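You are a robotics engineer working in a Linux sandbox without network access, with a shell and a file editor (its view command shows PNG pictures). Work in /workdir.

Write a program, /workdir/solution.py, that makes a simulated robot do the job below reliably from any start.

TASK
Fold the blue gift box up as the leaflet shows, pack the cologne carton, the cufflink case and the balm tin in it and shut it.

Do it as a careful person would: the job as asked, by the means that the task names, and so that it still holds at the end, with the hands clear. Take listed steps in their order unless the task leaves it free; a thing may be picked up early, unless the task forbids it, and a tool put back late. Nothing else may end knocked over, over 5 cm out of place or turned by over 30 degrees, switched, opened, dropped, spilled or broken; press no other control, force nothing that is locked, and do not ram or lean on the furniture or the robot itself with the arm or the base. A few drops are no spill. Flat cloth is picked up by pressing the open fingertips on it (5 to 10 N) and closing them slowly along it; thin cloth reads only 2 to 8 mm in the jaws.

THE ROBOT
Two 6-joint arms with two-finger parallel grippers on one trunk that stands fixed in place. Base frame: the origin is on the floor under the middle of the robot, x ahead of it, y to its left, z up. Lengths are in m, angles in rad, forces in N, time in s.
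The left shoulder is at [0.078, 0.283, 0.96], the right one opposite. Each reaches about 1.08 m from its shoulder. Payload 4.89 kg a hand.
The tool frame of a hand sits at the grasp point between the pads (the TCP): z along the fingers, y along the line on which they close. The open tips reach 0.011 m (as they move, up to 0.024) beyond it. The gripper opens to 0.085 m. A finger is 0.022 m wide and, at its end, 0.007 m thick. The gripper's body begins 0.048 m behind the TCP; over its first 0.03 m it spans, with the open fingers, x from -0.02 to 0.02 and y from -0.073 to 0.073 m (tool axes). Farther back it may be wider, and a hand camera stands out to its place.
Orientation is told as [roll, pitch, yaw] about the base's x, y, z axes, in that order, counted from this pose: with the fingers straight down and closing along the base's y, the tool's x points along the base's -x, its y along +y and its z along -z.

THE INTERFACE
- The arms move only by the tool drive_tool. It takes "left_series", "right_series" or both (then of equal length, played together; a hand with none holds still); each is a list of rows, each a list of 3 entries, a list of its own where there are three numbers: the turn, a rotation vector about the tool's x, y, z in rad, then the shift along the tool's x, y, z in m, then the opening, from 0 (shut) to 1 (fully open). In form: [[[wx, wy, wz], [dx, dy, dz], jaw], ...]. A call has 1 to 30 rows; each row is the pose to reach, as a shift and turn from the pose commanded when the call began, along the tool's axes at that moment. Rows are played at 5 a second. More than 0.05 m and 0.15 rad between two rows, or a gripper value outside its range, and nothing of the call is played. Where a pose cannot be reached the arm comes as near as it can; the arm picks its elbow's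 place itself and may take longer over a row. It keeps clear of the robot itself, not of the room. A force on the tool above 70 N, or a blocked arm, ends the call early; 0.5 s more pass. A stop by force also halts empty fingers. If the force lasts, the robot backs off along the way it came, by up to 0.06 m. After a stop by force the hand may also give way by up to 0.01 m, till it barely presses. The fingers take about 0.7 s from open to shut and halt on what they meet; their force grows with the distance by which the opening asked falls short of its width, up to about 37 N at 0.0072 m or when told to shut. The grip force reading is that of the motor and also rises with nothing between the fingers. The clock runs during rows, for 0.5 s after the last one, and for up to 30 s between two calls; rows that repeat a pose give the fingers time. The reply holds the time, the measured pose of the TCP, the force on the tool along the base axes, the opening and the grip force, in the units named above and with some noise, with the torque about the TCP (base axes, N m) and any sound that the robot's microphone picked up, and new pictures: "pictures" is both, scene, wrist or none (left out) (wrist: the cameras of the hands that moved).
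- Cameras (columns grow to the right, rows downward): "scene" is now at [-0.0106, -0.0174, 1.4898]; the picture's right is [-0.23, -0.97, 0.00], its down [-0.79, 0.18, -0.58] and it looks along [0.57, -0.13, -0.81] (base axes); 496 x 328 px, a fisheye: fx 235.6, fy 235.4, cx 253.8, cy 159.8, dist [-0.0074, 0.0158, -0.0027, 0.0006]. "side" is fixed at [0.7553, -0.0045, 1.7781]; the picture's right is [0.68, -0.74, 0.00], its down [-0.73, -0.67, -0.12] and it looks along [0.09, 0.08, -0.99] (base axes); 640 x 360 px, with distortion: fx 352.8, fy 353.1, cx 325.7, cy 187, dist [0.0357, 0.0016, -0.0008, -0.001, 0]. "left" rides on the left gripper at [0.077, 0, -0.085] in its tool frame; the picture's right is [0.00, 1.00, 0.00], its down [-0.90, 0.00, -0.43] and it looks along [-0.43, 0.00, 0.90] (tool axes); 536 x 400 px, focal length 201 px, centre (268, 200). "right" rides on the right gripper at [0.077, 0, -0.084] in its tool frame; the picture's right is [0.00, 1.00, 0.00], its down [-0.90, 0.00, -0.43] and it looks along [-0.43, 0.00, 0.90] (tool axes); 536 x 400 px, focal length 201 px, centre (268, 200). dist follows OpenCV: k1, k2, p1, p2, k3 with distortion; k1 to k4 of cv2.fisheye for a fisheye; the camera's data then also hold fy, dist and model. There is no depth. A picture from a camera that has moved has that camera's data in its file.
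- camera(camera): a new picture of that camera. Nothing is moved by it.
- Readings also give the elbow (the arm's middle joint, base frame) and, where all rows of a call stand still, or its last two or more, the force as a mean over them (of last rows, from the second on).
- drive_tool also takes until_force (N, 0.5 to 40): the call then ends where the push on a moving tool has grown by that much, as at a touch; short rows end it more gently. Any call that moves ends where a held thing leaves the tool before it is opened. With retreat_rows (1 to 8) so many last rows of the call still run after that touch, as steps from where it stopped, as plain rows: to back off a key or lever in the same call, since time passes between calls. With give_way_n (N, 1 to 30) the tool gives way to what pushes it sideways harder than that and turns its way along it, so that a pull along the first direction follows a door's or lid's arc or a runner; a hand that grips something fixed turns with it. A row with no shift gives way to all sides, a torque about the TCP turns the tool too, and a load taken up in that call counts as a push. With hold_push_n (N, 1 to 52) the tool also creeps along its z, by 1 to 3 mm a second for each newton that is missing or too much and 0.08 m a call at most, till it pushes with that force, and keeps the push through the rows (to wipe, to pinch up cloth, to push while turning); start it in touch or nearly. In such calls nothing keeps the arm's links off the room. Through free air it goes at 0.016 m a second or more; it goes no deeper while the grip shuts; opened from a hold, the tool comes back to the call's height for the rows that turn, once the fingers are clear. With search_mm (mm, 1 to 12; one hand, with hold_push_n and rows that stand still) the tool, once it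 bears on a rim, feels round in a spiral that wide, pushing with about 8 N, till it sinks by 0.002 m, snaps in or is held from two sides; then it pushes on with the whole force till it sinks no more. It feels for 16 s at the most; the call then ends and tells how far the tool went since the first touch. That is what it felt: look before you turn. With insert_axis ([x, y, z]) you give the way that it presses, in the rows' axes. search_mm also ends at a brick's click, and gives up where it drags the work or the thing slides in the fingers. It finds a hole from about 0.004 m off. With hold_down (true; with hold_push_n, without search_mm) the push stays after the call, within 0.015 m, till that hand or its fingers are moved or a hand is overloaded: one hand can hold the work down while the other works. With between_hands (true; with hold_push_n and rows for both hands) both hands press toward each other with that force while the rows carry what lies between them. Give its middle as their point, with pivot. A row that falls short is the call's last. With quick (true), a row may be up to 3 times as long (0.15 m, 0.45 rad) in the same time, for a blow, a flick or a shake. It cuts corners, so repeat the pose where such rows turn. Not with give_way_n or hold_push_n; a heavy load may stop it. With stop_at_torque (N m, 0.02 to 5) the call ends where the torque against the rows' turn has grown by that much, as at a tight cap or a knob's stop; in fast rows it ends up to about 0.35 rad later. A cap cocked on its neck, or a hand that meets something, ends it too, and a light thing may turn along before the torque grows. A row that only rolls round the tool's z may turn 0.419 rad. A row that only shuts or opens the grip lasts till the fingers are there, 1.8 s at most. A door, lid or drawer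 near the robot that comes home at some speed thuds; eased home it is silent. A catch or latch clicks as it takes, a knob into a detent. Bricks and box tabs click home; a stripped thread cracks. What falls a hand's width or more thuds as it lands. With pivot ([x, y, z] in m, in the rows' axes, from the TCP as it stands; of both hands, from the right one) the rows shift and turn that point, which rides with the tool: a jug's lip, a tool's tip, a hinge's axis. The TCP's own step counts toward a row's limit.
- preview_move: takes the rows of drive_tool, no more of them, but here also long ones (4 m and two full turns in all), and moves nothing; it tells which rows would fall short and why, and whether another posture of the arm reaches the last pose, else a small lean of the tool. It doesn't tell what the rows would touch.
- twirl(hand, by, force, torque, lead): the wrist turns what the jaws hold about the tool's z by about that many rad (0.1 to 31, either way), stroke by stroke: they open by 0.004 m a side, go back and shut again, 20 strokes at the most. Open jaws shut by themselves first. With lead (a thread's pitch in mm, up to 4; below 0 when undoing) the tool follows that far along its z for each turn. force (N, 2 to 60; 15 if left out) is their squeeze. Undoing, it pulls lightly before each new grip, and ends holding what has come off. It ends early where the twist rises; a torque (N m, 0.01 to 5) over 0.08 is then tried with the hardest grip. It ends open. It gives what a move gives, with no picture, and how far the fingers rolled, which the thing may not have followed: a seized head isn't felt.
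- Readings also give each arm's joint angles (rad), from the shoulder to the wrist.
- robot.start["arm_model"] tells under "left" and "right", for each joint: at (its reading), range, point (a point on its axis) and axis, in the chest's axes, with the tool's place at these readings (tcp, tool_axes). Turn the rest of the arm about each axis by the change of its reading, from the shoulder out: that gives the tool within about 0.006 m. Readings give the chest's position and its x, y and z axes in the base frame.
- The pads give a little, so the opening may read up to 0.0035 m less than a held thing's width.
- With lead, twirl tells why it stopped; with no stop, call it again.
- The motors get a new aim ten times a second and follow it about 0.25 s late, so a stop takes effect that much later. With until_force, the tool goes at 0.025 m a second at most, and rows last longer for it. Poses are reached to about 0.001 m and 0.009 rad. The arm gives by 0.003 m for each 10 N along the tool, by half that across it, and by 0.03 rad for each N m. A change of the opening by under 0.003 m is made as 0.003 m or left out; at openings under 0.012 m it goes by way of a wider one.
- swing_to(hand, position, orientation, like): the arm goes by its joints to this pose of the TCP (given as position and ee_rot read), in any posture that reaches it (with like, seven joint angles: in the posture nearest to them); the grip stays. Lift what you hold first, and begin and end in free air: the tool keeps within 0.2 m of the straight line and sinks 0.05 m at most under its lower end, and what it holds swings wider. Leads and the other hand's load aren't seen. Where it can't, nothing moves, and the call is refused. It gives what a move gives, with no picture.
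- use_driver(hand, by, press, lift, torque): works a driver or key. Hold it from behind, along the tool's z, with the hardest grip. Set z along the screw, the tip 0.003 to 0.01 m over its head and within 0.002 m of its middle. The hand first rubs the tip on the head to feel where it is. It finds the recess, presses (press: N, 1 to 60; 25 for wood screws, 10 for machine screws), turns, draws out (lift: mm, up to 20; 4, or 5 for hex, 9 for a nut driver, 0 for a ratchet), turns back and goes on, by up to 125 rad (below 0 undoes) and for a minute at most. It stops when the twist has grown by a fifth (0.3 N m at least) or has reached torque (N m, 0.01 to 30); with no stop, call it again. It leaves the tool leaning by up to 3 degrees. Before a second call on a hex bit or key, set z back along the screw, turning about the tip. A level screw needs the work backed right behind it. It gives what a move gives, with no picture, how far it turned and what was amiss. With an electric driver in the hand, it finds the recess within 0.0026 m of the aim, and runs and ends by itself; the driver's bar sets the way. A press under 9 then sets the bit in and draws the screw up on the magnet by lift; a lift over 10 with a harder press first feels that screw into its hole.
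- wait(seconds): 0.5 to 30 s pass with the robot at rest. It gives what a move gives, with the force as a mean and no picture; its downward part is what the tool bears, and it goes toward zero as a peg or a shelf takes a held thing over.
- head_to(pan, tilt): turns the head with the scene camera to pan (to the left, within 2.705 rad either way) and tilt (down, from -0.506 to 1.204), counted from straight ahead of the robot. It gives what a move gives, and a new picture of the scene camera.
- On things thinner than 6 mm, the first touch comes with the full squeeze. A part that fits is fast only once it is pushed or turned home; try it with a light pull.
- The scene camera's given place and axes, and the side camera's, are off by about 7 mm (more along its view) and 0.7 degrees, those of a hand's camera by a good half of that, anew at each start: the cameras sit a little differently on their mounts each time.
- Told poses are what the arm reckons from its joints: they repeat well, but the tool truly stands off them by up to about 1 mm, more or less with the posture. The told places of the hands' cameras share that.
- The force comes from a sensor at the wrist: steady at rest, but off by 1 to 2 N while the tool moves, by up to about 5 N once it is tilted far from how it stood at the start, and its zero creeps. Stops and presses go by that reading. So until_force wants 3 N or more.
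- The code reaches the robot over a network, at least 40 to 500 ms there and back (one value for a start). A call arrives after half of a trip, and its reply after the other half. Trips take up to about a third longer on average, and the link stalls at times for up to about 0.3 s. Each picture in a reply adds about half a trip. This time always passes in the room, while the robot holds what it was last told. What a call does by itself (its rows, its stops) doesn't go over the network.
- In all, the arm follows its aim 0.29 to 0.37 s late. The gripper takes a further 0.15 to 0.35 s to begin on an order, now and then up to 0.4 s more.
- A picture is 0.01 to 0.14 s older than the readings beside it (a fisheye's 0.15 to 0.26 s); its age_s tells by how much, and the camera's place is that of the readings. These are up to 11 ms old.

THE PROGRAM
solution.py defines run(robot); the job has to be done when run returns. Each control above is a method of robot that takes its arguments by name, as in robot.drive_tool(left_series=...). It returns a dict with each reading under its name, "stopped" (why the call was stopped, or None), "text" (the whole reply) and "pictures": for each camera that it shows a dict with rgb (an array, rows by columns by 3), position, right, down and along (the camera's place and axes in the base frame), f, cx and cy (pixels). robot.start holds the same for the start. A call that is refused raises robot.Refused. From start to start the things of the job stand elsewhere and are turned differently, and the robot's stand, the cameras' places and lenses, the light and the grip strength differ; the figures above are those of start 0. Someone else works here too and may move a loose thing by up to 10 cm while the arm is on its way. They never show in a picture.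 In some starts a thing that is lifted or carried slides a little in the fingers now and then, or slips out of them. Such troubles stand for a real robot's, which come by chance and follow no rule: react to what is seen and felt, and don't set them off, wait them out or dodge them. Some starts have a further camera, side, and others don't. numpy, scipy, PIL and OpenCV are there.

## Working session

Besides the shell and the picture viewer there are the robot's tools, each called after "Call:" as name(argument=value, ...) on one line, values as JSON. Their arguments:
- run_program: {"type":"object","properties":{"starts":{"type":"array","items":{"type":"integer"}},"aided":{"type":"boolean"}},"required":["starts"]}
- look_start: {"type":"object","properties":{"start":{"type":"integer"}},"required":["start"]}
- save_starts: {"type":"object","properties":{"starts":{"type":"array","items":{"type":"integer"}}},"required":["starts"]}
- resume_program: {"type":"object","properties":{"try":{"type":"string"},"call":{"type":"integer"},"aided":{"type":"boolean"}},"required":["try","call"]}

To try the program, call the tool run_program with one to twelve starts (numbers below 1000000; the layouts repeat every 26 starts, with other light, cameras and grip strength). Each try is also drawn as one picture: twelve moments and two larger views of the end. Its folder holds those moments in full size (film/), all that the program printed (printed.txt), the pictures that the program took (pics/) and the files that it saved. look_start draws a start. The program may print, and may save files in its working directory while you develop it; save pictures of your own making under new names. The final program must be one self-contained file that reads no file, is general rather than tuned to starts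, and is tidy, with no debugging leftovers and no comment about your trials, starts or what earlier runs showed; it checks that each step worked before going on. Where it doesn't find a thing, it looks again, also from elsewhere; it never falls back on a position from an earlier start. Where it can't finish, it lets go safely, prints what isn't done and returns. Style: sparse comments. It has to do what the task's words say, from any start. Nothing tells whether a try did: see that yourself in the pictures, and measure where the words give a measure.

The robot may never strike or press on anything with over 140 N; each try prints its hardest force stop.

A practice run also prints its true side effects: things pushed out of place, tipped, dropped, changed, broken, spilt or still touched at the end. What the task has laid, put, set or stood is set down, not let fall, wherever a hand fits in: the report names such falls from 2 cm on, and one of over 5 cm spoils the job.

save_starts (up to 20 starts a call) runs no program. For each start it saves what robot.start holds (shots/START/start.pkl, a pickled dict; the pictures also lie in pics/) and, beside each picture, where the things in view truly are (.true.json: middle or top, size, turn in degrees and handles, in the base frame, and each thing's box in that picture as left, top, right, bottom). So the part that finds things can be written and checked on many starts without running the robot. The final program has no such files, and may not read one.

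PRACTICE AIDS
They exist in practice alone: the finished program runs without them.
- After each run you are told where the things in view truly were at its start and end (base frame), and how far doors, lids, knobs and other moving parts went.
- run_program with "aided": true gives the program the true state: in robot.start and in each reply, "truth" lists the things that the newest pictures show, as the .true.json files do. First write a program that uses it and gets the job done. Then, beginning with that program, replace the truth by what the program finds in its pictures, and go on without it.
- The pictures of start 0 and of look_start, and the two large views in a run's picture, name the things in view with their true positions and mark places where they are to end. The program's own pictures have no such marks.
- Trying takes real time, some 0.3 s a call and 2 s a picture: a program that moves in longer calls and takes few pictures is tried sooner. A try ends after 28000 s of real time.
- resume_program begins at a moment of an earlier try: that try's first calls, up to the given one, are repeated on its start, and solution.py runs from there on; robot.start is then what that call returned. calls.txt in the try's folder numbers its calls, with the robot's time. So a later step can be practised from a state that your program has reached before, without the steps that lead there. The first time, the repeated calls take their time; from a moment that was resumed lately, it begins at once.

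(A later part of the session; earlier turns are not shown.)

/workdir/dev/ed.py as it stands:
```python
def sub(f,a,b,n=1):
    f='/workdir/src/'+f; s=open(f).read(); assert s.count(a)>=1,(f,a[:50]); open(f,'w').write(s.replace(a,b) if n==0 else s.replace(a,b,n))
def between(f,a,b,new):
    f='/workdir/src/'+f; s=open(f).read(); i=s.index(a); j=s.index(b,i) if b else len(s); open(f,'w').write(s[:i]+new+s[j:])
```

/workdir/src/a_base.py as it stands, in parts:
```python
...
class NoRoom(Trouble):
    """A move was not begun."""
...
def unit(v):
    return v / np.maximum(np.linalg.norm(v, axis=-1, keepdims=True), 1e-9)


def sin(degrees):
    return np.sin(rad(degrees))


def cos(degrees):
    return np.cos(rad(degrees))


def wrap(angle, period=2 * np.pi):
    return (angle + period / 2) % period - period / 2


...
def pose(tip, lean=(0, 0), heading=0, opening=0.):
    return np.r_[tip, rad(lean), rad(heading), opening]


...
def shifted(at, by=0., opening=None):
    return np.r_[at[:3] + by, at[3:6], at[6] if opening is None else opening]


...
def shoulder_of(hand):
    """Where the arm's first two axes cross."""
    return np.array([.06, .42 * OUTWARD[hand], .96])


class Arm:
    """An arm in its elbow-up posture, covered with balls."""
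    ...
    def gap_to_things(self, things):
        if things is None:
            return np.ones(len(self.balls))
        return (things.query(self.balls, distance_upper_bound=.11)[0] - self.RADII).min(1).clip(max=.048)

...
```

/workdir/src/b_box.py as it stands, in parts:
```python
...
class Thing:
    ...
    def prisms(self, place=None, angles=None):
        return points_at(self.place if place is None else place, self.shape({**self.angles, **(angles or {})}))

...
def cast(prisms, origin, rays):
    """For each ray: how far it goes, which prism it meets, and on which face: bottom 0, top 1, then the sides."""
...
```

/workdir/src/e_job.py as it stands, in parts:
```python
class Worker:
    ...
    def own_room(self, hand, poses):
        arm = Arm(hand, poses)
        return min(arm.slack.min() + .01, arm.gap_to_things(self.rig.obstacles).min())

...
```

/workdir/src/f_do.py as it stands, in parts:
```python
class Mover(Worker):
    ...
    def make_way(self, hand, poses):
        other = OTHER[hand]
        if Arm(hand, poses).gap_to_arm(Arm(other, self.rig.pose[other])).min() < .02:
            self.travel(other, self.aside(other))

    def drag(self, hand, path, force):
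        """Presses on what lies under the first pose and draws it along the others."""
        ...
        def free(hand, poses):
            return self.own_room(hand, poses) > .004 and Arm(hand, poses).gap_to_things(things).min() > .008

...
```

```bash
cd /workdir && cat src/f_do.py
```

```text
class Mover(Worker):
    """Carries the gifts and slides things over the table."""
    SQUEEZE = .002

    def grips(self, gift, leans=(0,)):
        """The hands and poses that have room to take the gift, the best first."""
        clutter, found = cKDTree(self.clutter(gift)), []
        headings = wrap(gift.place[3] + rad(np.arange(0, 360, 30 if gift.round else 90)))
        for hand, heading, lean, spare in itertools.product(HANDS, headings, leans, (.02, .008)):
            at = pose(gift.place[:3] + EZ * self.grip_height(lean), turned([lean, 0], heading), np.degrees(heading),
                      gift.across(heading) + spare)
            arm = Arm(hand, [shifted(at, EZ * up) for up in (0, .02, .05, .08)])
            if at[6] > FULL_OPENING or arm.slack.min() < .002 or arm.gap_to_table(self.level).min() < .008:
                continue
            room = min(arm.slack.min() + .01, arm.gap_to_things(self.rig.obstacles).min(), .04)
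            gap = min(arm.gap_to_things(clutter).min(), .01)
            if room > .012 and gap > -.003:
                found.append((room + gap + spare - .005 * abs(heading) - .001 * abs(lean) - .2 * at[6], hand, at))
        return [each[1:] for each in sorted(found, key=lambda each: -each[0])]

    @staticmethod
    def grip_height(lean):
        return .005 + .009 * abs(sin(lean))

    def make_way(self, hand, poses):
        other = OTHER[hand]
        if Arm(hand, poses).gap_to_arm(Arm(other, self.rig.pose[other])).min() < .02:
            self.travel(other, self.aside(other))

    def drag(self, hand, path, force):
        """Presses on what lies under the first pose and draws it along the others."""
        rig = self.rig
        self.travel(hand, shifted(path[0], EZ * .004))
        rig.must(hand, rig.pose[hand], still=1)
        if rig.feel(hand, -EZ, force, .008 + force * .0005) > force / 2:
            rig.move(hand, *(shifted(at, EZ * (rig.pose[hand][2] - path[0][2])) for at in path[1:]), still=1)
        rig.must(hand, shifted(rig.measured(hand), EZ * .03), pace=.015)

    def drag_gift(self, gift, spots):
        """Draws the gift to one of the spots, with the hand leaning as far as the reach needs."""
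        clutter, outline = self.clutter(gift), gift.cloud()[:, :2]
        things, plan = cKDTree(clutter), cKDTree(clutter[:, :2])
        gap = min(.012, plan.query(outline)[0].min() - .002)

        def free(hand, poses):
            return self.own_room(hand, poses) > .004 and Arm(hand, poses).gap_to_things(things).min() > .008

        starts = []
        for (lean, nearer), hand, side in itertools.product(
                ((0, 0), (20, 0), (35, 0), (45, 0), (55, 0), (57, .4), (57, .72)), HANDS, (1, -1)):
            toward = unit(shoulder_of(hand)[:2] - gift.place[:2])
            to_edge = .1 - cast(gift.prisms(), gift.place[:3] + np.r_[toward * .1, .01], -np.r_[toward, 0][None])[0][0]
            tip = np.r_[toward * (nearer * to_edge - .007 * cos(lean) * (lean > 0)), gift.height + .007 * sin(lean)]
            at = pose(gift.place[:3] + tip, toward * lean,
                      np.degrees(wrap(np.arctan2(toward[1], toward[0]) + side * np.pi / 2)))
            if free(hand, at) and (lean > 55 or self.own_room(hand, at) > .014):
                starts.append((hand, at))
        for spot in spots:
            shifts = np.linspace(0, spot - gift.place[:3], 16) * [1, 1, 0]
            if plan.query(outline + shifts[:, None, :2])[0].min() < gap:
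                continue
            for hand, at in starts:
                path = np.array([shifted(at, shift) for shift in shifts])
                if free(hand, path):
                    self.make_way(hand, path)
                    self.drag(hand, path, 7)
                    gift.place = np.r_[spot, gift.place[3]]
                    return
        raise NoRoom(f'the {gift.name} cannot be moved')

    def take(self, gift, hand, grip):
        """Closes the jaws on the gift, if a last look from above shows it still there."""
        rig, expected = self.rig, gift.place
        self.travel(hand, raised(grip, self.level + .065))
        if not self.locate(gift, [self.view(hand)], expected, .12):
            return False
        off = gift.place - expected
        turn = 0 if gift.round else wrap(off[3], np.pi)
        if np.linalg.norm(off[:2]) > .008 or abs(turn) > .15:
            return False
        grip = grip + np.r_[off[:2], 0, 0, 0, turn, 0]
        rig.must(hand, shifted(grip, EZ * (gift.height + .006)), pace=.015)
        if not rig.move(hand, grip, pace=.005, until_force=5):
            rig.must(hand, shifted(rig.pose[hand], EZ * .04))
            return False
        size = gift.across(grip[5])
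        for opening in (size + .006, size - self.SQUEEZE):
            rig.move(hand, shifted(grip, opening=opening), still=3)
        if rig.width(hand) > size - .7 * self.SQUEEZE:
            return True
        self.let_go(hand, size + .012)
        return False

    def let_go(self, hand, opening):
        self.rig.move(hand, shifted(self.rig.pose[hand], opening=min(opening, FULL_OPENING)), still=3)
        self.rig.must(hand, raised(shifted(self.rig.pose[hand], EZ * .03), self.level + .07), pace=.015)

    def carry(self, gift, hand, grip, goal):
        """Takes the gift and sets it down at the goal, or back where it lay if something is in the way there."""
        rig = self.rig
        size = gift.across(grip[5])
        way = self.low_way(gift, hand, *(shifted(at, opening=size - self.SQUEEZE) for at in (grip, goal)))
        if not self.take(gift, hand, grip):
            return
        start, yaw = rig.pose[hand], gift.place[3] - grip[5]
        if rig.move(hand, *way, pace=.025, still=1, carrying=True):
            self.lower(hand, goal[2])
        if not rig.lost() and rig.measured(hand)[2] > goal[2] + .012:
            passed = np.linalg.norm(way[:, :2] - rig.pose[hand][:2], axis=1).argmin()
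            if rig.move(hand, way[passed], *way[passed::-1], pace=.025, still=1, carrying=True) or not rig.lost():
                self.lower(hand, start[2])
        gift.place = np.r_[rig.pose[hand][:2], self.level, rig.pose[hand][5] + yaw]
        gift.set_down = not rig.lost()
        self.let_go(hand, size + .007)

    def lower(self, hand, height):
        at = self.rig.pose[hand]
        self.rig.move(hand, np.r_[at[:2], height - .003, at[3:]], pace=.005, until_force=4, carrying=True)

    def low_way(self, gift, hand, grip, goal):
        """A way for the full hand that is no higher than what lies under it makes necessary."""
        clutter = self.clutter(gift)
        things, plan = cKDTree(clutter), cKDTree(clutter[:, :2])
        size = np.hypot(gift.length, gift.width) / 2 + .02
        ways = []
        for bow in [np.zeros(2), *(turned([far, 0], way) for far in (.08, .16) for way in rad(range(0, 360, 45)))]:
            share = np.linspace(0, 1, 24)[:, None]
            path = grip + (goal - grip) * share
            path[:, :2] += 4 * share * (1 - share) * bow
            tops = [clutter[near, 2].max(initial=self.level) for near in plan.query_ball_point(path[:, :2], size)]
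            path[:, 2] = np.array(tops) + grip[2] - gift.place[2] + .016
            for _ in range(12):
                path[Arm(hand, path).gap_to_things(things) < .006, 2] += .01
            path[:, 2] = np.max([path[:, 2], np.r_[path[1:, 2], 0], np.r_[0, path[:-1, 2]]], 0)
            if self.own_room(hand, path) > .008 and self.table.depth(path[:, :2]).min() > min(
                    .04, self.table.depth(path[[0, -1], :2]).min() - .002):
                ways.append((path[:, 2].max() + path[:, 2].mean() + .1 * np.linalg.norm(bow), path))
        if not ways:
            raise NoRoom(f'there is no free way for the {gift.name}')
        path = min(ways, key=lambda each: each[0])[1]
        self.make_way(hand, np.vstack([path, grip, goal]))
        return np.array([path[0], path[0], *path, path[-1]])

    def park(self, gift, covered, hands=HANDS, farthest=.1):
        """Brings the gift to a spot that is clear of the covered points and at most so far out of easy reach."""
        taken = np.vstack([covered, *(other.cloud()[:, :2] + off for other in self.gifts if other is not gift
                                      for off in rectangle(-.015, .015, -.015, .015))])
        spots, things = self.layout.free_spots(gift, taken, hands, farthest), cKDTree(self.clutter(gift))
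        grips = self.grips(gift)[:3] + self.grips(gift, (-45, -35, -20, 20, 35, 45))[:6]
        for spot, (hand, grip) in itertools.product(spots, grips):
            goal = shifted(grip, spot - gift.place[:3])
            if self.own_room(hand, goal) > .02 and Arm(hand, goal).gap_to_things(things)[0] > .005:
                self.carry(gift, hand, grip, goal)
                break
        else:
            self.drag_gift(gift, spots)
        self.look_at(gift)

    def packers(self):
        """The hands that reach all of the box's floor."""
        floor = points_at(self.box.place, [[-.05, 0, 0], [.05, 0, 0]])
        return [hand for hand in HANDS if out_of_reach(floor, [hand]).max() < .01] or HANDS

    def bring_nearer(self, gift, covered):
        hands = self.packers()
        self.park(gift, covered, hands, max(0, out_of_reach(gift.place, hands)[0] - .02))

    def fetch_gifts(self, steps):
        """Brings far gifts nearer while the arms can still reach low over the flat box."""
        covered = points_at(self.box.place, self.layout.footprint(steps))
        for gift in sorted(self.gifts, key=lambda gift: out_of_reach(gift.place)[0]):
            for _ in range(4):
                if out_of_reach(gift.place)[0] < .012:
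                    break
                self.look_at(gift)
                try:
                    self.bring_nearer(gift, covered)
                except NoRoom:
                    break

    def slide_box(self, route):
        """Slides the box along as much of the route as one press of the open fingertips can."""
        box, options = self.box, []
        spots = [(x, 0, 0) for x in (-.118, .118) if box.angles['side', np.sign(x)] < 3]
        spots += [(0, 0, 90)] + ([(0, .18, 90)] if box.angles['back'] < 3 else [])
        for (x, y, heading), flip, hand in itertools.product(spots, (0, 180), HANDS):
            at = pose([x, y, CARD], heading=heading + flip, opening=.07)
            path = np.array([poses_at(place, at) for place in route])
            path[:, 5] += wrap(path[len(path) // 2, 5]) - path[len(path) // 2, 5]
            arm = Arm(hand, path)
            tips = path[:, None, :2] + turned([[0, .045], [0, -.045]], path[:, 5:6])
            fine = (arm.slack > .005) & (arm.gap_to_things(self.rig.obstacles) > .015) & (self.table.depth(tips).min(1) > .01)
            count = np.r_[fine, False].argmin()
            options.append((count - 8 * (x == 0) - abs(path[:, 5]).max() + 10 * min(arm.slack.min(), .1), hand, path[:count]))
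        _, hand, path = max(options, key=lambda each: each[0] - 99 * (len(each[2]) < 2))
        if len(path) < 2:
            raise Trouble('neither hand can slide the box')
        self.make_way(hand, path)
        self.drag(hand, path, 14)
        box.place = route[len(path) - 1].copy()
        self.look_at_box()

    def make_room(self, steps, wanted):
        """Sees to it that the arms have room for these steps and that no gift lies in their way."""
        box, layout = self.box, self.layout
        loose = [gift for gift in self.gifts if not self.holds(gift)]
        goal = None
        for _ in range(12):
            margin = layout.margins(box.place[None], steps)[0]
            if margin < wanted and goal is None:
                goal = layout.best_place(steps, loose)
                wanted = min(wanted, layout.margins(goal[None], steps)[0] - .006)
            route = layout.route(goal, loose) if margin < wanted else box.place[None]
            footprint = layout.footprint(steps)
            blocking = [gift for gift in loose
                        if layout.gaps(gift, route[-1:], footprint)[0] < .008 or layout.swept(gift, route)]
            if blocking:
                self.look_at(blocking[0])
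                self.park(blocking[0], np.vstack([*at_places(route, layout.footprint([])),
                                                  *at_places(route[-1:], footprint)]))
            elif margin < wanted:
                self.slide_box(route)
            else:
                return
        raise Trouble('no room could be made for folding')


class Job(Mover):
    """Folds, packs and shuts the box."""
    # For each gift: its spot in the box and the headings at which the jaws have room there.
    BERTHS = {'cologne carton': ((0, .0025), (90, -90)), 'balm tin': ((-.049, .003), (0, 180)),
              'cufflink case': ((.049, .003), (0, 180))}

    def __init__(self, robot):
        super().__init__(robot)
        self.to_do = ['folding the box', 'packing the gifts', 'shutting the lid']

    def best_way(self, name):
        margins = [min(.03, way.margins(self.box.place[None], self.layout.obstacles)[0]) for way in STEPS[name]]
        way = STEPS[name][int(np.argmax(np.array(margins) - .004 * np.arange(len(margins))))]
        hands = hands_for(self.box.place)
        return way, hands[way.worker], hands[way.helper]

    def follow(self, hand, *poses, **options):
        self.rig.must(hand, *self.here(poses), **options)

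    def take_stand(self, way, worker, helper, start):
        self.both_to({helper: self.here(shifted(way.holder, EZ * .008)), worker: self.here(start)})

    def pin(self, hand, at, force):
        free = self.rig.force(hand)
        self.follow(hand, shifted(at, -EZ * force * .0003), pace=.004, still=2)
        if self.rig.feel(hand, -EZ, force, .004 + force * .0002, free) < force / 2:
            raise Trouble('the box is not under the hand that is to hold it')

    def stand_down(self, way, worker, helper):
        self.rig.must(worker, *self.rise(worker, self.rig.pose[worker], self.level + way.hover))
        self.follow(helper, shifted(way.holder, EZ * .02), pace=.015)

    def lift_edge(self, way, worker, helper, preload):
        """Raises a flat panel: one fingertip lifts its edge by friction and hands it to the flat of the other."""
        rig = self.rig
        inward = np.r_[turned(way.inward[:2], self.box.place[3]), 0]
        start = self.here(shifted(way.start, opening=way.SPREAD))
        side = max((-1, 1), key=lambda s: rig.room(worker, [way.rocked(start, inward, s, 1, -1)])[0]
                   - .01 * s * np.cross(EZ, inward)[0])
        start = way.rocked(start, inward, side, 0, 1)
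        rig.must(worker, shifted(start, EZ * .004), still=2)
        free = rig.force(worker)
        rig.must(worker, start, still=2)
        if rig.feel(worker, -EZ, 3, .002, free) > 1.5:
            start[2] = self.level + np.clip(rig.measured(worker)[2] - self.level, -.001, .0015)
        rig.must(worker, start)
        self.pin(helper, way.holder, 30)
        rig.must(worker, shifted(start, inward * .005), still=2)
        push = rig.feel(worker, inward, preload, .014, free)
        square = way.rocked(rig.pose[worker], inward, side, 0, -1)
        rig.must(worker, *(way.rocked(square, inward, side, roll, swing) for roll, swing in (
            (.25, 1), (.5, 1), (.75, 1), (1, 1), (1, 1), (1, .3), (1, -.3), (1, -1))), still=1)
        anchor, first = rig.pose[worker], np.degrees(way.HEAD_START / way.length)
        for angles in np.split(np.linspace(first, way.lift, 13)[1:], 3):
            rig.must(worker, *(shifted(anchor, way.length * (inward * (cos(first) - cos(a)) + EZ * (sin(a) - sin(first))))
                               for a in angles), still=1)
            radial = inward * cos(angles[-1]) - EZ * sin(angles[-1])
            push = (free - rig.force(worker)) @ radial
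            if push < 1 and angles[-1] < way.lift:
                break
            anchor = shifted(anchor, radial * np.clip((.7 * preload - push) * .0003, -.002, .002))
        height = rig.pose[worker][2] - self.level
        self.follow(worker, raised(way.start, height), pace=.01)
        rig.must(helper, shifted(rig.pose[helper], EZ * .005))
        self.follow(worker, shifted(way.start, EZ * .0015), pace=.02)
        return height > way.length * .4

    def fold(self, name, top, preload):
        way, worker, helper = self.best_way(name)
        angle = self.box.angles[name]
        if angle < 14:
            self.take_stand(way, worker, helper, shifted(way.start, EZ * .004))
            started = self.lift_edge(way, worker, helper, preload)
        else:
            self.take_stand(way, worker, helper, shifted(way.under(angle - 8), -way.inward * .01))
            self.pin(helper, way.holder, 18)
            started = True
        if started:
            self.follow(worker, *map(way.under, np.arange(max(15, angle - 8), 71, 5)),
                        *map(way.beyond, np.linspace(max(78, angle - 8), top, 9)), pace=.008, still=1)
            self.rig.wait(1 if name == 'front' else 15)
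            self.follow(worker, *map(way.beyond, np.linspace(top, .4 * top, 7)), way.leaving(top), pace=.015)
            self.box.angles[name] = .55 * top
        self.stand_down(way, worker, helper)
        self.look_at_box(name)

    def sweep(self, name, top):
        way, worker, helper = self.best_way(name)
        side = self.box.angles['side', way.s]
        angles = np.linspace(min(60, self.box.angles[name]) - 25, top, 14)
        self.take_stand(way, worker, helper, way.at(angles[0], side))
        self.pin(helper, way.holder, 15)
        self.follow(worker, *(way.at(a, side) for a in angles), pace=.015, still=1)
        self.rig.wait(15)
        self.follow(worker, *(way.at(a, side) for a in np.linspace(top, 65, 7)), pace=.015)
        self.stand_down(way, worker, helper)
        self.box.angles[name] = .6 * top
        self.look_at_box(name)

    def crease(self, name):
        """Folds one panel, and further again if it springs back too far."""
        way = STEPS[name][0]
        top = way.top
        for attempt in range(5):
            if isinstance(way, Sweep):
                self.sweep(name, top)
            else:
                self.fold(name, top, way.push + 2 * attempt)
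            angle = self.box.angles[name]
            if angle >= way.enough:
                return
            if angle > .4 * top:
                top = min(way.top + 14, 176, top * (way.enough + 4) / angle)
            self.make_room([name], .005)
        raise Trouble('a crease will not stay folded')

    def lock_front(self):
        """Rolls the inner wall over the ears and presses its tabs into their slots."""
        rig, box, clicks = self.rig, self.box, self.rig.clicks
        way, worker, helper = self.best_way('inner')
        curled = bool(box.angles['top'] + box.angles['inner'] > 55)
        self.take_stand(way, worker, helper, way.curled[0] if curled else way.path[0])
        self.pin(helper, way.holder, 26)
        self.follow(worker, *(way.curled if curled else way.rise), pace=.01, still=1)
        for part in (way.over[5 * curled:], way.down):
            self.follow(worker, *part, pace=.005, still=2)
        self.follow(worker, *(at for at in way.shut for _ in range(3)), way.pinch(), still=3)
        height = rig.measured(worker)[2] - self.level
        for lift in (.002, .004, .006, .009):
            if rig.width(worker) > .0125:
                self.follow(worker, way.pinch(0, height + lift), still=4)
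        if rig.width(worker) > .016:
            self.follow(worker, way.pinch(way.OPENING, height), still=4)
            self.stand_down(way, worker, helper)
            raise Trouble('the inner wall will not lie against the front wall')
        self.follow(helper, *way.across, pace=.025, still=2)
        free = rig.force(helper)
        self.follow(helper, way.press, pace=.005, still=2)
        for force in (24, 32, 40):
            rig.feel(helper, -EZ, force, .014, free)
            self.follow(worker, way.pinch(.0125, height), still=5)
            if rig.clicks - clicks >= 2:
                break
            self.follow(worker, way.pinch(0, height), still=4)
        self.follow(worker, way.pinch(.03, height), still=4)
        rig.feel(helper, -EZ, 34, .006, free)
        self.follow(helper, *way.across[:0:-1], pace=.02)
        self.follow(worker, way.pinch(.03, way.hover), pace=.025)
        if rig.clicks == clicks:
            raise Trouble('the tabs of the front wall have not clicked home')
        box.angles.update({name: 90. for name in ('front', 'top', 'inner')})
        box.angles.update({name: 90. for s in (-1, 1) for name in (('side', s), ('ear', s, -1))})
        self.look_at_box()

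    def lower_tray(self):
        """Tips the tray back onto the table, which leaves the lid leaning open."""
        box, hand = self.box, hands_for(self.box.place)[FRONT]
        tilt = box.angles['base']
        self.travel(hand, self.here(astride(tilt)), .17)
        self.follow(hand, *map(astride, np.linspace(tilt, 0, 9)), pace=.01, still=1)
        self.follow(hand, astride(0, .006), still=4)
        self.follow(hand, astride(0, .034), still=3)
        self.follow(hand, shifted(astride(0, .034), EZ * .06))
        box.angles.update(base=0., back=tilt)
        self.look_at_box('back')

    def packed(self, gift):
        spot, headings = self.BERTHS[gift.name]
        x, y, _ = abs(points_in(self.box.place, gift.place[:3]) - [*spot, 0])
        askew = abs(wrap(gift.place[3] - self.box.place[3] - rad(headings[0]), np.pi)) * (gift.length > .06)
        return gift.set_down and x < .006 and y < (.007 if gift.length > .06 else .015) and askew < .15

    def pack(self, gift):
        spot, headings = self.BERTHS[gift.name]
        self.look_at(gift)
        for _ in range(8):
            if self.packed(gift):
                return
            berth = points_at(self.box.place, [*spot, CARD + self.grip_height(0)])
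            goals = [pose(berth, heading=np.degrees(wrap(self.box.place[3] + rad(heading)))) for heading in headings]
            options = [(hand, grip, goal) for (hand, grip), goal in itertools.product(self.grips(gift), goals)
                       if self.own_room(hand, goal) > .012]
            if options:
                self.carry(gift, *min(options[:4], key=lambda each: abs(each[2][5] - each[1][5]) + abs(each[2][5])))
                self.look_at_box()
                self.look_at(gift)
            else:
                self.bring_nearer(gift, self.clutter(gift)[:, :2])
        raise Trouble(f'the {gift.name} is not in the box')

    def shut(self):
        rig, box = self.rig, self.box
        way, worker, helper = self.best_way('lid')
        back = box.angles['back']
        self.both_to({helper: self.here(shifted(way.stop, -EY * .012)),
                      worker: self.here(shifted(way.behind(back - 4), EY * .012))})
        self.follow(helper, way.stop, pace=.005)
        self.follow(worker, *map(way.behind, np.linspace(back - 4, 90, 12)), pace=.012)
        self.follow(worker, way.on_lid(-2, .1), way.on_lid(-3), pace=.008, still=1)
        self.follow(worker, *map(way.on_lid, np.linspace(0, 59, 13)), pace=.008, still=1)
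        self.follow(helper, shifted(way.stop, -EY * .035), way.guide[0], still=1)
        self.follow(helper, *way.guide[1:], pace=.004, still=1)
        self.follow(worker, *map(way.on_lid, (63, 67, 71, 75)), still=1)
        self.follow(helper, way.corner(-.08, .063, 10), way.clear, pace=.015)
        self.follow(worker, *map(way.on_lid, (79, 83, 86, 89, 92, 94)), still=1)
        rig.wait(15)
        rig.must(worker, shifted(rig.pose[worker], EZ * .02), pace=.004)
        box.angles.update({'back': 88., 'lid': 92., 'flap': 87., ('wing', -1): 90., ('wing', 1): 90.})
        self.look_at_box('lid')
        if box.angles['back'] + box.angles['lid'] < 172:
            raise Trouble('the lid has not stayed shut')

    def fold_step(self, steps):
        name = steps[0]
        self.make_room(steps, .005)
        if name == 'inner':
            self.lock_front()
        elif name == 'tray':
            self.lower_tray()
        else:
            self.crease(name)

    def fold_up(self, steps):
        for index, name in enumerate(steps[:-1]):
            panels = {'inner': ('front', 'top', 'inner'), 'tray': ('base', 'back')}.get(name, [name])
            self.persist(self.fold_step, steps[index:], panels=panels)

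    def prepare(self):
        self.make_room(STEPS, .022)
        self.fetch_gifts(STEPS)

    def pack_all(self):
        for gift in self.gifts + self.gifts[:-1]:
            self.pack(gift)
        if not all(map(self.packed, self.gifts)):
            raise Trouble('the gifts do not all lie in their places')

    def do(self):
        self.persist(self.survey)
        self.persist(self.prepare, panels=())
        self.fold_up(list(STEPS))
        self.to_do.pop(0)
        self.persist(self.pack_all, panels=())
        self.to_do.pop(0)
        self.persist(self.shut, panels=('back', 'lid', 'flap'))
        self.to_do.pop(0)
```

```bash
cd /workdir && cat dev/fake.py dev/dry dev/lg dev/raw dev/rs dev/ed.py src/mk src/fin
```

```text
"""kinematic dry run: python3 dev/fake.py starts..."""
exec(open('/workdir/dev/t5.py').read().split("if __name__")[0])
import traceback
EV=[]
class FR:
    class Refused(Exception): pass
    def __init__(s,n): s.start=start(n)
    def wait(s,seconds): ST['t']+=seconds; return s.start
    def head_to(s,**k): return s.start
ST={}
def play(self,hand,rows,pictures=None,**o):
    ST['t']+=.2*len(rows)+1; ST['n']+=1+len(rows)//31
    a=Arm(hand,rows); ST['leaf']=min(ST['leaf'],a.gap_to_things(self.obstacles).min()); ST['arm']=min(ST['arm'],a.gap_to_arm(Arm(OTHER[hand],self.pose[OTHER[hand]])).min()); ST['slack']=min(ST['slack'],a.slack.min()); a.slack.min()<-.001 and EV.append('!%s%.0f'%([f.name for f in traceback.extract_stack() if f.name not in ('play','move','must','follow','h')][-1],a.slack.min()*1e3))
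    d=np.diff(np.vstack([self.pose[hand],rows]),axis=0); t,ax=tool_frame(np.vstack([self.pose[hand],rows]))
    assert np.linalg.norm(np.diff(t,axis=0),axis=1).max()<.05 and Rotation.from_matrix(ax[:-1].transpose(0,2,1)@ax[1:]).magnitude().max()<.15,'rows'
    self.pose[hand]=rows[-1].copy(); return True
Rig.play=play
_m=Rig.measured
Rig.measured=lambda s,h,o=None: s.pose[h].copy() if h in s.pose else _m(s,h,o)
def feel(s,h,way,f,lim,free=None):
    if f==24: s.clicks+=2
    ST['F']=way*0; return f
Rig.feel=feel
Rig.width=lambda s,h: (.0094 if s.pose[h][6]<.001 else s.pose[h][6]+.001) if h in s.pose else .085
Worker.view=lambda s,c: (ST.__setitem__('p',ST['p']+1))
Worker.locate=lambda s,g,*a: True
Rig.lost=lambda s: False
Worker.box_in_place=lambda s,*a: True
Worker.in_hand=lambda s,*a: np.zeros(3)
def fit(*a,**k): return 1.
REST={'front':42,'base':46,'flap':54,'back':46,'lid':92}
def scan(box,views,p): box.angles[p]=REST.get(p,86 if p[0]=='side' else 96)
_le=Job.lift_edge
def le(s,*a): _le(s,*a); return True
Job.lift_edge=le
def tr(cls,name,f):
    g=getattr(cls,name)
    def h(s,*a,**k):
        EV.append(f(s,*a)); return g(s,*a,**k)
    setattr(cls,name,h)
tr(Mover,'drag_gift',lambda s,g,*a:'drag-'+g.name[1]); tr(Mover,'carry',lambda s,g,h,a,*b:'carry-'+g.name[1]+h[0]+('%d'%np.degrees(np.hypot(*a[3:5])) if a[3:5].any() else ''))
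tr(Mover,'slide_box',lambda s,r:'slide'); tr(Job,'lock_front',lambda s:'LOCK');tr(Job,'lower_tray',lambda s:'TRAY'); tr(Job,'shut',lambda s:'SHUT')
def dry(n,seed=0):
    ST.update(t=0,n=0,p=0,leaf=1,arm=1,slack=1); EV.clear(); t0=time.time()
    j=Job(FR(n)); j.box,j.leaflet,j.table,G=world(n); 
    for g in j.gifts: g.place=[k for k in G if k.name==g.name][0].place
    if seed:
        r=np.random.default_rng(seed*100+n); g=j.gifts[r.integers(3)]
        for _ in range(99):
            p=g.place+np.r_[turned([r.uniform(.04,.1),0],r.uniform(0,7)),0,r.uniform(-.5,.5)]
            if j.table.depth(p[:2])>.04 and cKDTree(np.vstack([j.clutter(g),j.leaflet.cloud()])[:,:2]).query(g.cloud(p)[:,:2])[0].min()>.015: g.place=p; break
    j.layout=Layout(j.table,j.leaflet,j.box); j.rig.obstacles=j.layout.obstacles
    for h in HANDS: j.rig.pose[h]=j.aside(h)
    j.survey=lambda: None; j.draw_back=lambda: EV.append('RETRY')
    try: j.do(); res='ok'
    except Trouble as e: res='TROUBLE %s @%s'%(e,[f.name for f in traceback.extract_tb(e.__traceback__) if len(f.name)>2][2:])
    print(n,res,' '.join(EV),'| %ds %dc %dp leaf%.0f arm%.0f sl%.0f cpu%.0f'%(ST['t'],ST['n'],ST['p'],ST['leaf']*1e3,ST['arm']*1e3,ST['slack']*1e3,time.time()-t0),flush=True)
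    return j
if __name__=='__main__':
    for a in sys.argv[1:] or range(26): dry(int(a)%26,int(a)//26)
#!/bin/sh
export OMP_NUM_THREADS=1 OPENBLAS_NUM_THREADS=1; cd /workdir; A=${1:-0}
timeout 560 python3 dev/fake.py $(seq $A $((A+12))) > /tmp/f1 2>&1 & timeout 560 python3 dev/fake.py $(seq $((A+13)) $((A+25))) > /tmp/f2 2>&1; wait; cat /tmp/f1 /tmp/f2 | cut -c1-260
#!/bin/sh
# lg [run[_startN]] [width] : logs without the routine lines
for d in $(ls -d /workdir/runs/$(printf %03d ${1%%_*})_*${1#*_} 2>/dev/null || ls -d /workdir/runs/$(printf %03d ${1%%_*})_*); do echo "== $d"; cut -c1-${2:-200} $d/log.txt; done
#!/bin/sh
# raw RUN[_startN] FROM TO
d=$(ls -d /workdir/runs/$(printf %03d ${1%%_*})_*${1#*_} 2>/dev/null || ls -d /workdir/runs/$(printf %03d ${1%%_*})_* | head -1)
awk -v a=$2 -v b=$3 '$1>=a && $1<=b' $d/raw.txt | sed 's/  */ /g; s/\[ /[/g; s/ \]/]/g'
#!/usr/bin/env python3
# rs RUN[_startN] CALL 'code' : builds solution.py for resume_program
import sys,glob,base64,zlib,os
r=sys.argv[1].split('_'); call,code=int(sys.argv[2]),sys.argv[3]
b=base64.b64encode(zlib.compress(open(glob.glob(f'/workdir/runs/{int(r[0]):03d}_{r[1] if len(r)>1 else "*"}/state{call:03d}.pkl')[0],'rb').read())).decode()
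open('/workdir/src/r.py','w').write(f"import base64,zlib\ndef main(j):\n    SPY.n={call}; load(j,zlib.decompress(base64.b64decode('{b}')))\n"+''.join('    '+l+'\n' for l in code.split('\n')))
os.system('/workdir/src/mk r.py')
def sub(f,a,b,n=1):
    f='/workdir/src/'+f; s=open(f).read(); assert s.count(a)>=1,(f,a[:50]); open(f,'w').write(s.replace(a,b) if n==0 else s.replace(a,b,n))
def between(f,a,b,new):
    f='/workdir/src/'+f; s=open(f).read(); i=s.index(a); j=s.index(b,i) if b else len(s); open(f,'w').write(s[:i]+new+s[j:])
#!/bin/sh
cd /workdir/src; cat a_base.py b_box.py c_see.py d_plan.py e_job.py f_do.py z_dev.py ${1:-m.py} > ../solution.py; python3 -m py_compile ../solution.py
#!/bin/sh
cd /workdir/src; cat a_base.py b_box.py c_see.py d_plan.py e_job.py f_do.py g_run.py > ../solution.py; python3 -m py_compile ../solution.py
```

```bash
cd /workdir && sed -i "s/86 if p\[0\]=='side' else 96/94 if p[0]=='side' else 96/" dev/fake.py && python3 - <<'E'
exec(open('dev/ed.py').read())
sub('f_do.py',"""            if free(hand, at) and (lean > 55 or self.own_room(hand, at) > .014):
                starts.append((hand, at))
""","""            if free(hand, at):
                starts.append((hand, at))
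        starts.sort(key=lambda each: -min(.014, self.own_room(*each)))
""")
E
src/mk; dev/dry 0 | cut -c1-200
```

```text
0 ok carry-or35 carry-ul slide carry-or35 carry-al35 LOCK TRAY carry-or carry-al carry-ul SHUT | 987s 293c 59p leaf34 arm-2 sl3 cpu18
1 ok slide carry-ol20 carry-al35 LOCK TRAY carry-ol carry-ar carry-ul SHUT | 928s 273c 53p leaf48 arm-2 sl14 cpu13
2 ok carry-ul slide drag-o !drag-4 !drag-2 drag-a LOCK TRAY carry-ol carry-al carry-ul SHUT | 948s 277c 54p leaf48 arm-2 sl-4 cpu17
3 ok slide LOCK TRAY carry-or carry-al carry-ul SHUT | 849s 248c 47p leaf28 arm-2 sl20 cpu12
4 ok carry-ul slide carry-ol35 carry-ar45 LOCK TRAY carry-ol20 carry-ol carry-ar !carry-2 carry-ul SHUT | 983s 292c 58p leaf34 arm-2 sl-2 cpu16
5 ok carry-ul LOCK TRAY carry-ol carry-ar carry-ul SHUT | 861s 255c 48p leaf38 arm-2 sl16 cpu8
6 ok carry-ul slide drag-o carry-al35 LOCK TRAY carry-or carry-al carry-ul SHUT | 939s 277c 55p leaf48 arm-2 sl13 cpu16
7 ok LOCK TRAY carry-or carry-al carry-ul SHUT | 834s 243c 45p leaf34 arm-2 sl11 cpu7
8 ok slide carry-ol20 LOCK TRAY carry-ol carry-al carry-ul SHUT | 891s 262c 50p leaf48 arm-2 sl20 cpu12
9 ok slide carry-al20 drag-o LOCK TRAY carry-ol carry-al carry-ul SHUT | 913s 267c 52p leaf41 arm-2 sl9 cpu13
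10 ok slide carry-ol45 LOCK TRAY carry-or carry-al carry-ul SHUT | 947s 268c 50p leaf30 arm-2 sl17 cpu14
11 ok slide LOCK TRAY carry-or carry-al !carry-2 carry-ul SHUT | 853s 250c 47p leaf27 arm-2 sl-2 cpu12
12 ok carry-ar20 carry-or35 LOCK TRAY carry-ol !carry-2 carry-ar carry-ul SHUT | 893s 265c 51p leaf48 arm-2 sl-2 cpu8
13 ok slide LOCK TRAY carry-ol carry-ar carry-ul SHUT | 863s 251c 47p leaf20 arm-2 sl16 cpu13
14 ok carry-ul slide carry-ol35 carry-al35 LOCK TRAY carry-ol carry-al carry-ul SHUT | 942s 283c 56p leaf47 arm-2 sl5 cpu16
15 ok carry-ar20 LOCK TRAY carry-ol carry-ar carry-ul SHUT | 864s 254c 48p leaf46 arm-2 sl14 cpu8
16 ok slide carry-or35 carry-or20 carry-ar35 LOCK TRAY carry-ol carry-ar !carry-1 carry-ul SHUT | 954s 282c 56p leaf23 arm-2 sl-1 cpu14
17 ok carry-ol20 carry-ar20 LOCK TRAY carry-ol carry-ar carry-ul SHUT | 901s 266c 51p leaf48 arm-2 sl12 cpu9
18 ok carry-ul slide carry-al20 LOCK TRAY carry-ol20 carry-ol carry-al carry-ul SHUT | 952s 282c 55p leaf48 arm-2 sl7 cpu15
19 ok carry-ul20 slide carry-ul20 carry-ar35 drag-o drag-o LOCK TRAY carry-or35 carry-or carry-al carry-ul SHUT | 1019s 301c 61p leaf22 arm-2 sl4 cpu17
20 ok carry-ul slide carry-al35 carry-ol45 LOCK TRAY carry-ol carry-al carry-ul SHUT | 968s 286c 56p leaf48 arm-2 sl9 cpu16
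21 ok slide carry-ar35 LOCK TRAY carry-or20 !carry-2 carry-ol carry-ar carry-ur SHUT | 950s 276c 52p leaf26 arm-2 sl-2 cpu13
22 ok carry-ul slide LOCK TRAY carry-or carry-ar carry-ul carry-ur SHUT | 917s 272c 52p leaf34 arm-2 sl13 cpu15
23 ok LOCK TRAY carry-or carry-al carry-ul SHUT | 835s 244c 45p leaf48 arm-2 sl17 cpu7
24 ok slide LOCK TRAY carry-ol carry-ar carry-ul SHUT | 849s 249c 47p leaf48 arm-2 sl7 cpu12
25 ok slide carry-or45 LOCK TRAY carry-or carry-ar carry-ul SHUT | 917s 264c 50p leaf46 arm-2 sl12 cpu13
```

```bash
cd /workdir && python3 - <<'E'
exec(open('dev/ed.py').read())
between('f_do.py',"        def free(hand, poses):","        raise NoRoom(f'the {gift.name} cannot be moved')","""        def free(hand, poses, least):
            return self.own_room(hand, poses) > least and Arm(hand, poses).gap_to_things(things).min() > .008

        starts = []
        for (lean, nearer), hand, side in itertools.product(
                ((0, 0), (20, 0), (35, 0), (45, 0), (55, 0), (57, .4), (57, .72)), HANDS, (1, -1)):
            toward = unit(shoulder_of(hand)[:2] - gift.place[:2])
            to_edge = .1 - cast(gift.prisms(), gift.place[:3] + np.r_[toward * .1, .01], -np.r_[toward, 0][None])[0][0]
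            tip = np.r_[toward * (nearer * to_edge - .007 * cos(lean) * (lean > 0)), gift.height + .007 * sin(lean)]
            at = pose(gift.place[:3] + tip, toward * lean,
                      np.degrees(wrap(np.arctan2(toward[1], toward[0]) + side * np.pi / 2)))
            if free(hand, at, .004):
                starts.append((hand, at))
        for least, spot in itertools.product((.012, .004), spots):
            shifts = np.linspace(0, spot - gift.place[:3], 16) * [1, 1, 0]
            if plan.query(outline + shifts[:, None, :2])[0].min() < gap:
                continue
            for hand, at in starts:
                path = np.array([shifted(at, shift) for shift in shifts])
                if free(hand, path, least):
                    self.make_way(hand, path)
                    self.drag(hand, path, 7)
                    gift.place = np.r_[spot, gift.place[3]]
                    return
""")
E
src/mk; python3 dev/fake.py 2 9 19 28 45 | cut -c1-220
```

```text
2 ok carry-ul slide drag-o drag-a LOCK TRAY carry-ol carry-al carry-ul SHUT | 948s 277c 54p leaf48 arm-2 sl2 cpu16
9 ok slide carry-al20 drag-o LOCK TRAY carry-ol carry-al carry-ul SHUT | 913s 267c 52p leaf41 arm-2 sl9 cpu13
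19 ok carry-ul20 slide carry-ul20 carry-ar35 drag-o drag-o LOCK TRAY carry-or35 carry-or carry-al carry-ul SHUT | 1019s 301c 61p leaf22 arm-2 sl4 cpu17
2 TROUBLE the balm tin cannot be moved @['pack_all', 'pack', 'bring_nearer', 'park', 'drag_gift'] carry-ul slide drag-o drag-a LOCK TRAY carry-ol drag-a RETRY drag-a RETRY drag-a | 794s 234c 48p leaf48 arm-2 sl6 cpu18
19 ok carry-ur20 slide carry-ur20 drag-o drag-a !travel-2 !drag-2 LOCK TRAY carry-ol carry-ar carry-ul SHUT | 966s 284c 57p leaf44 arm-2 sl-2 cpu16
```

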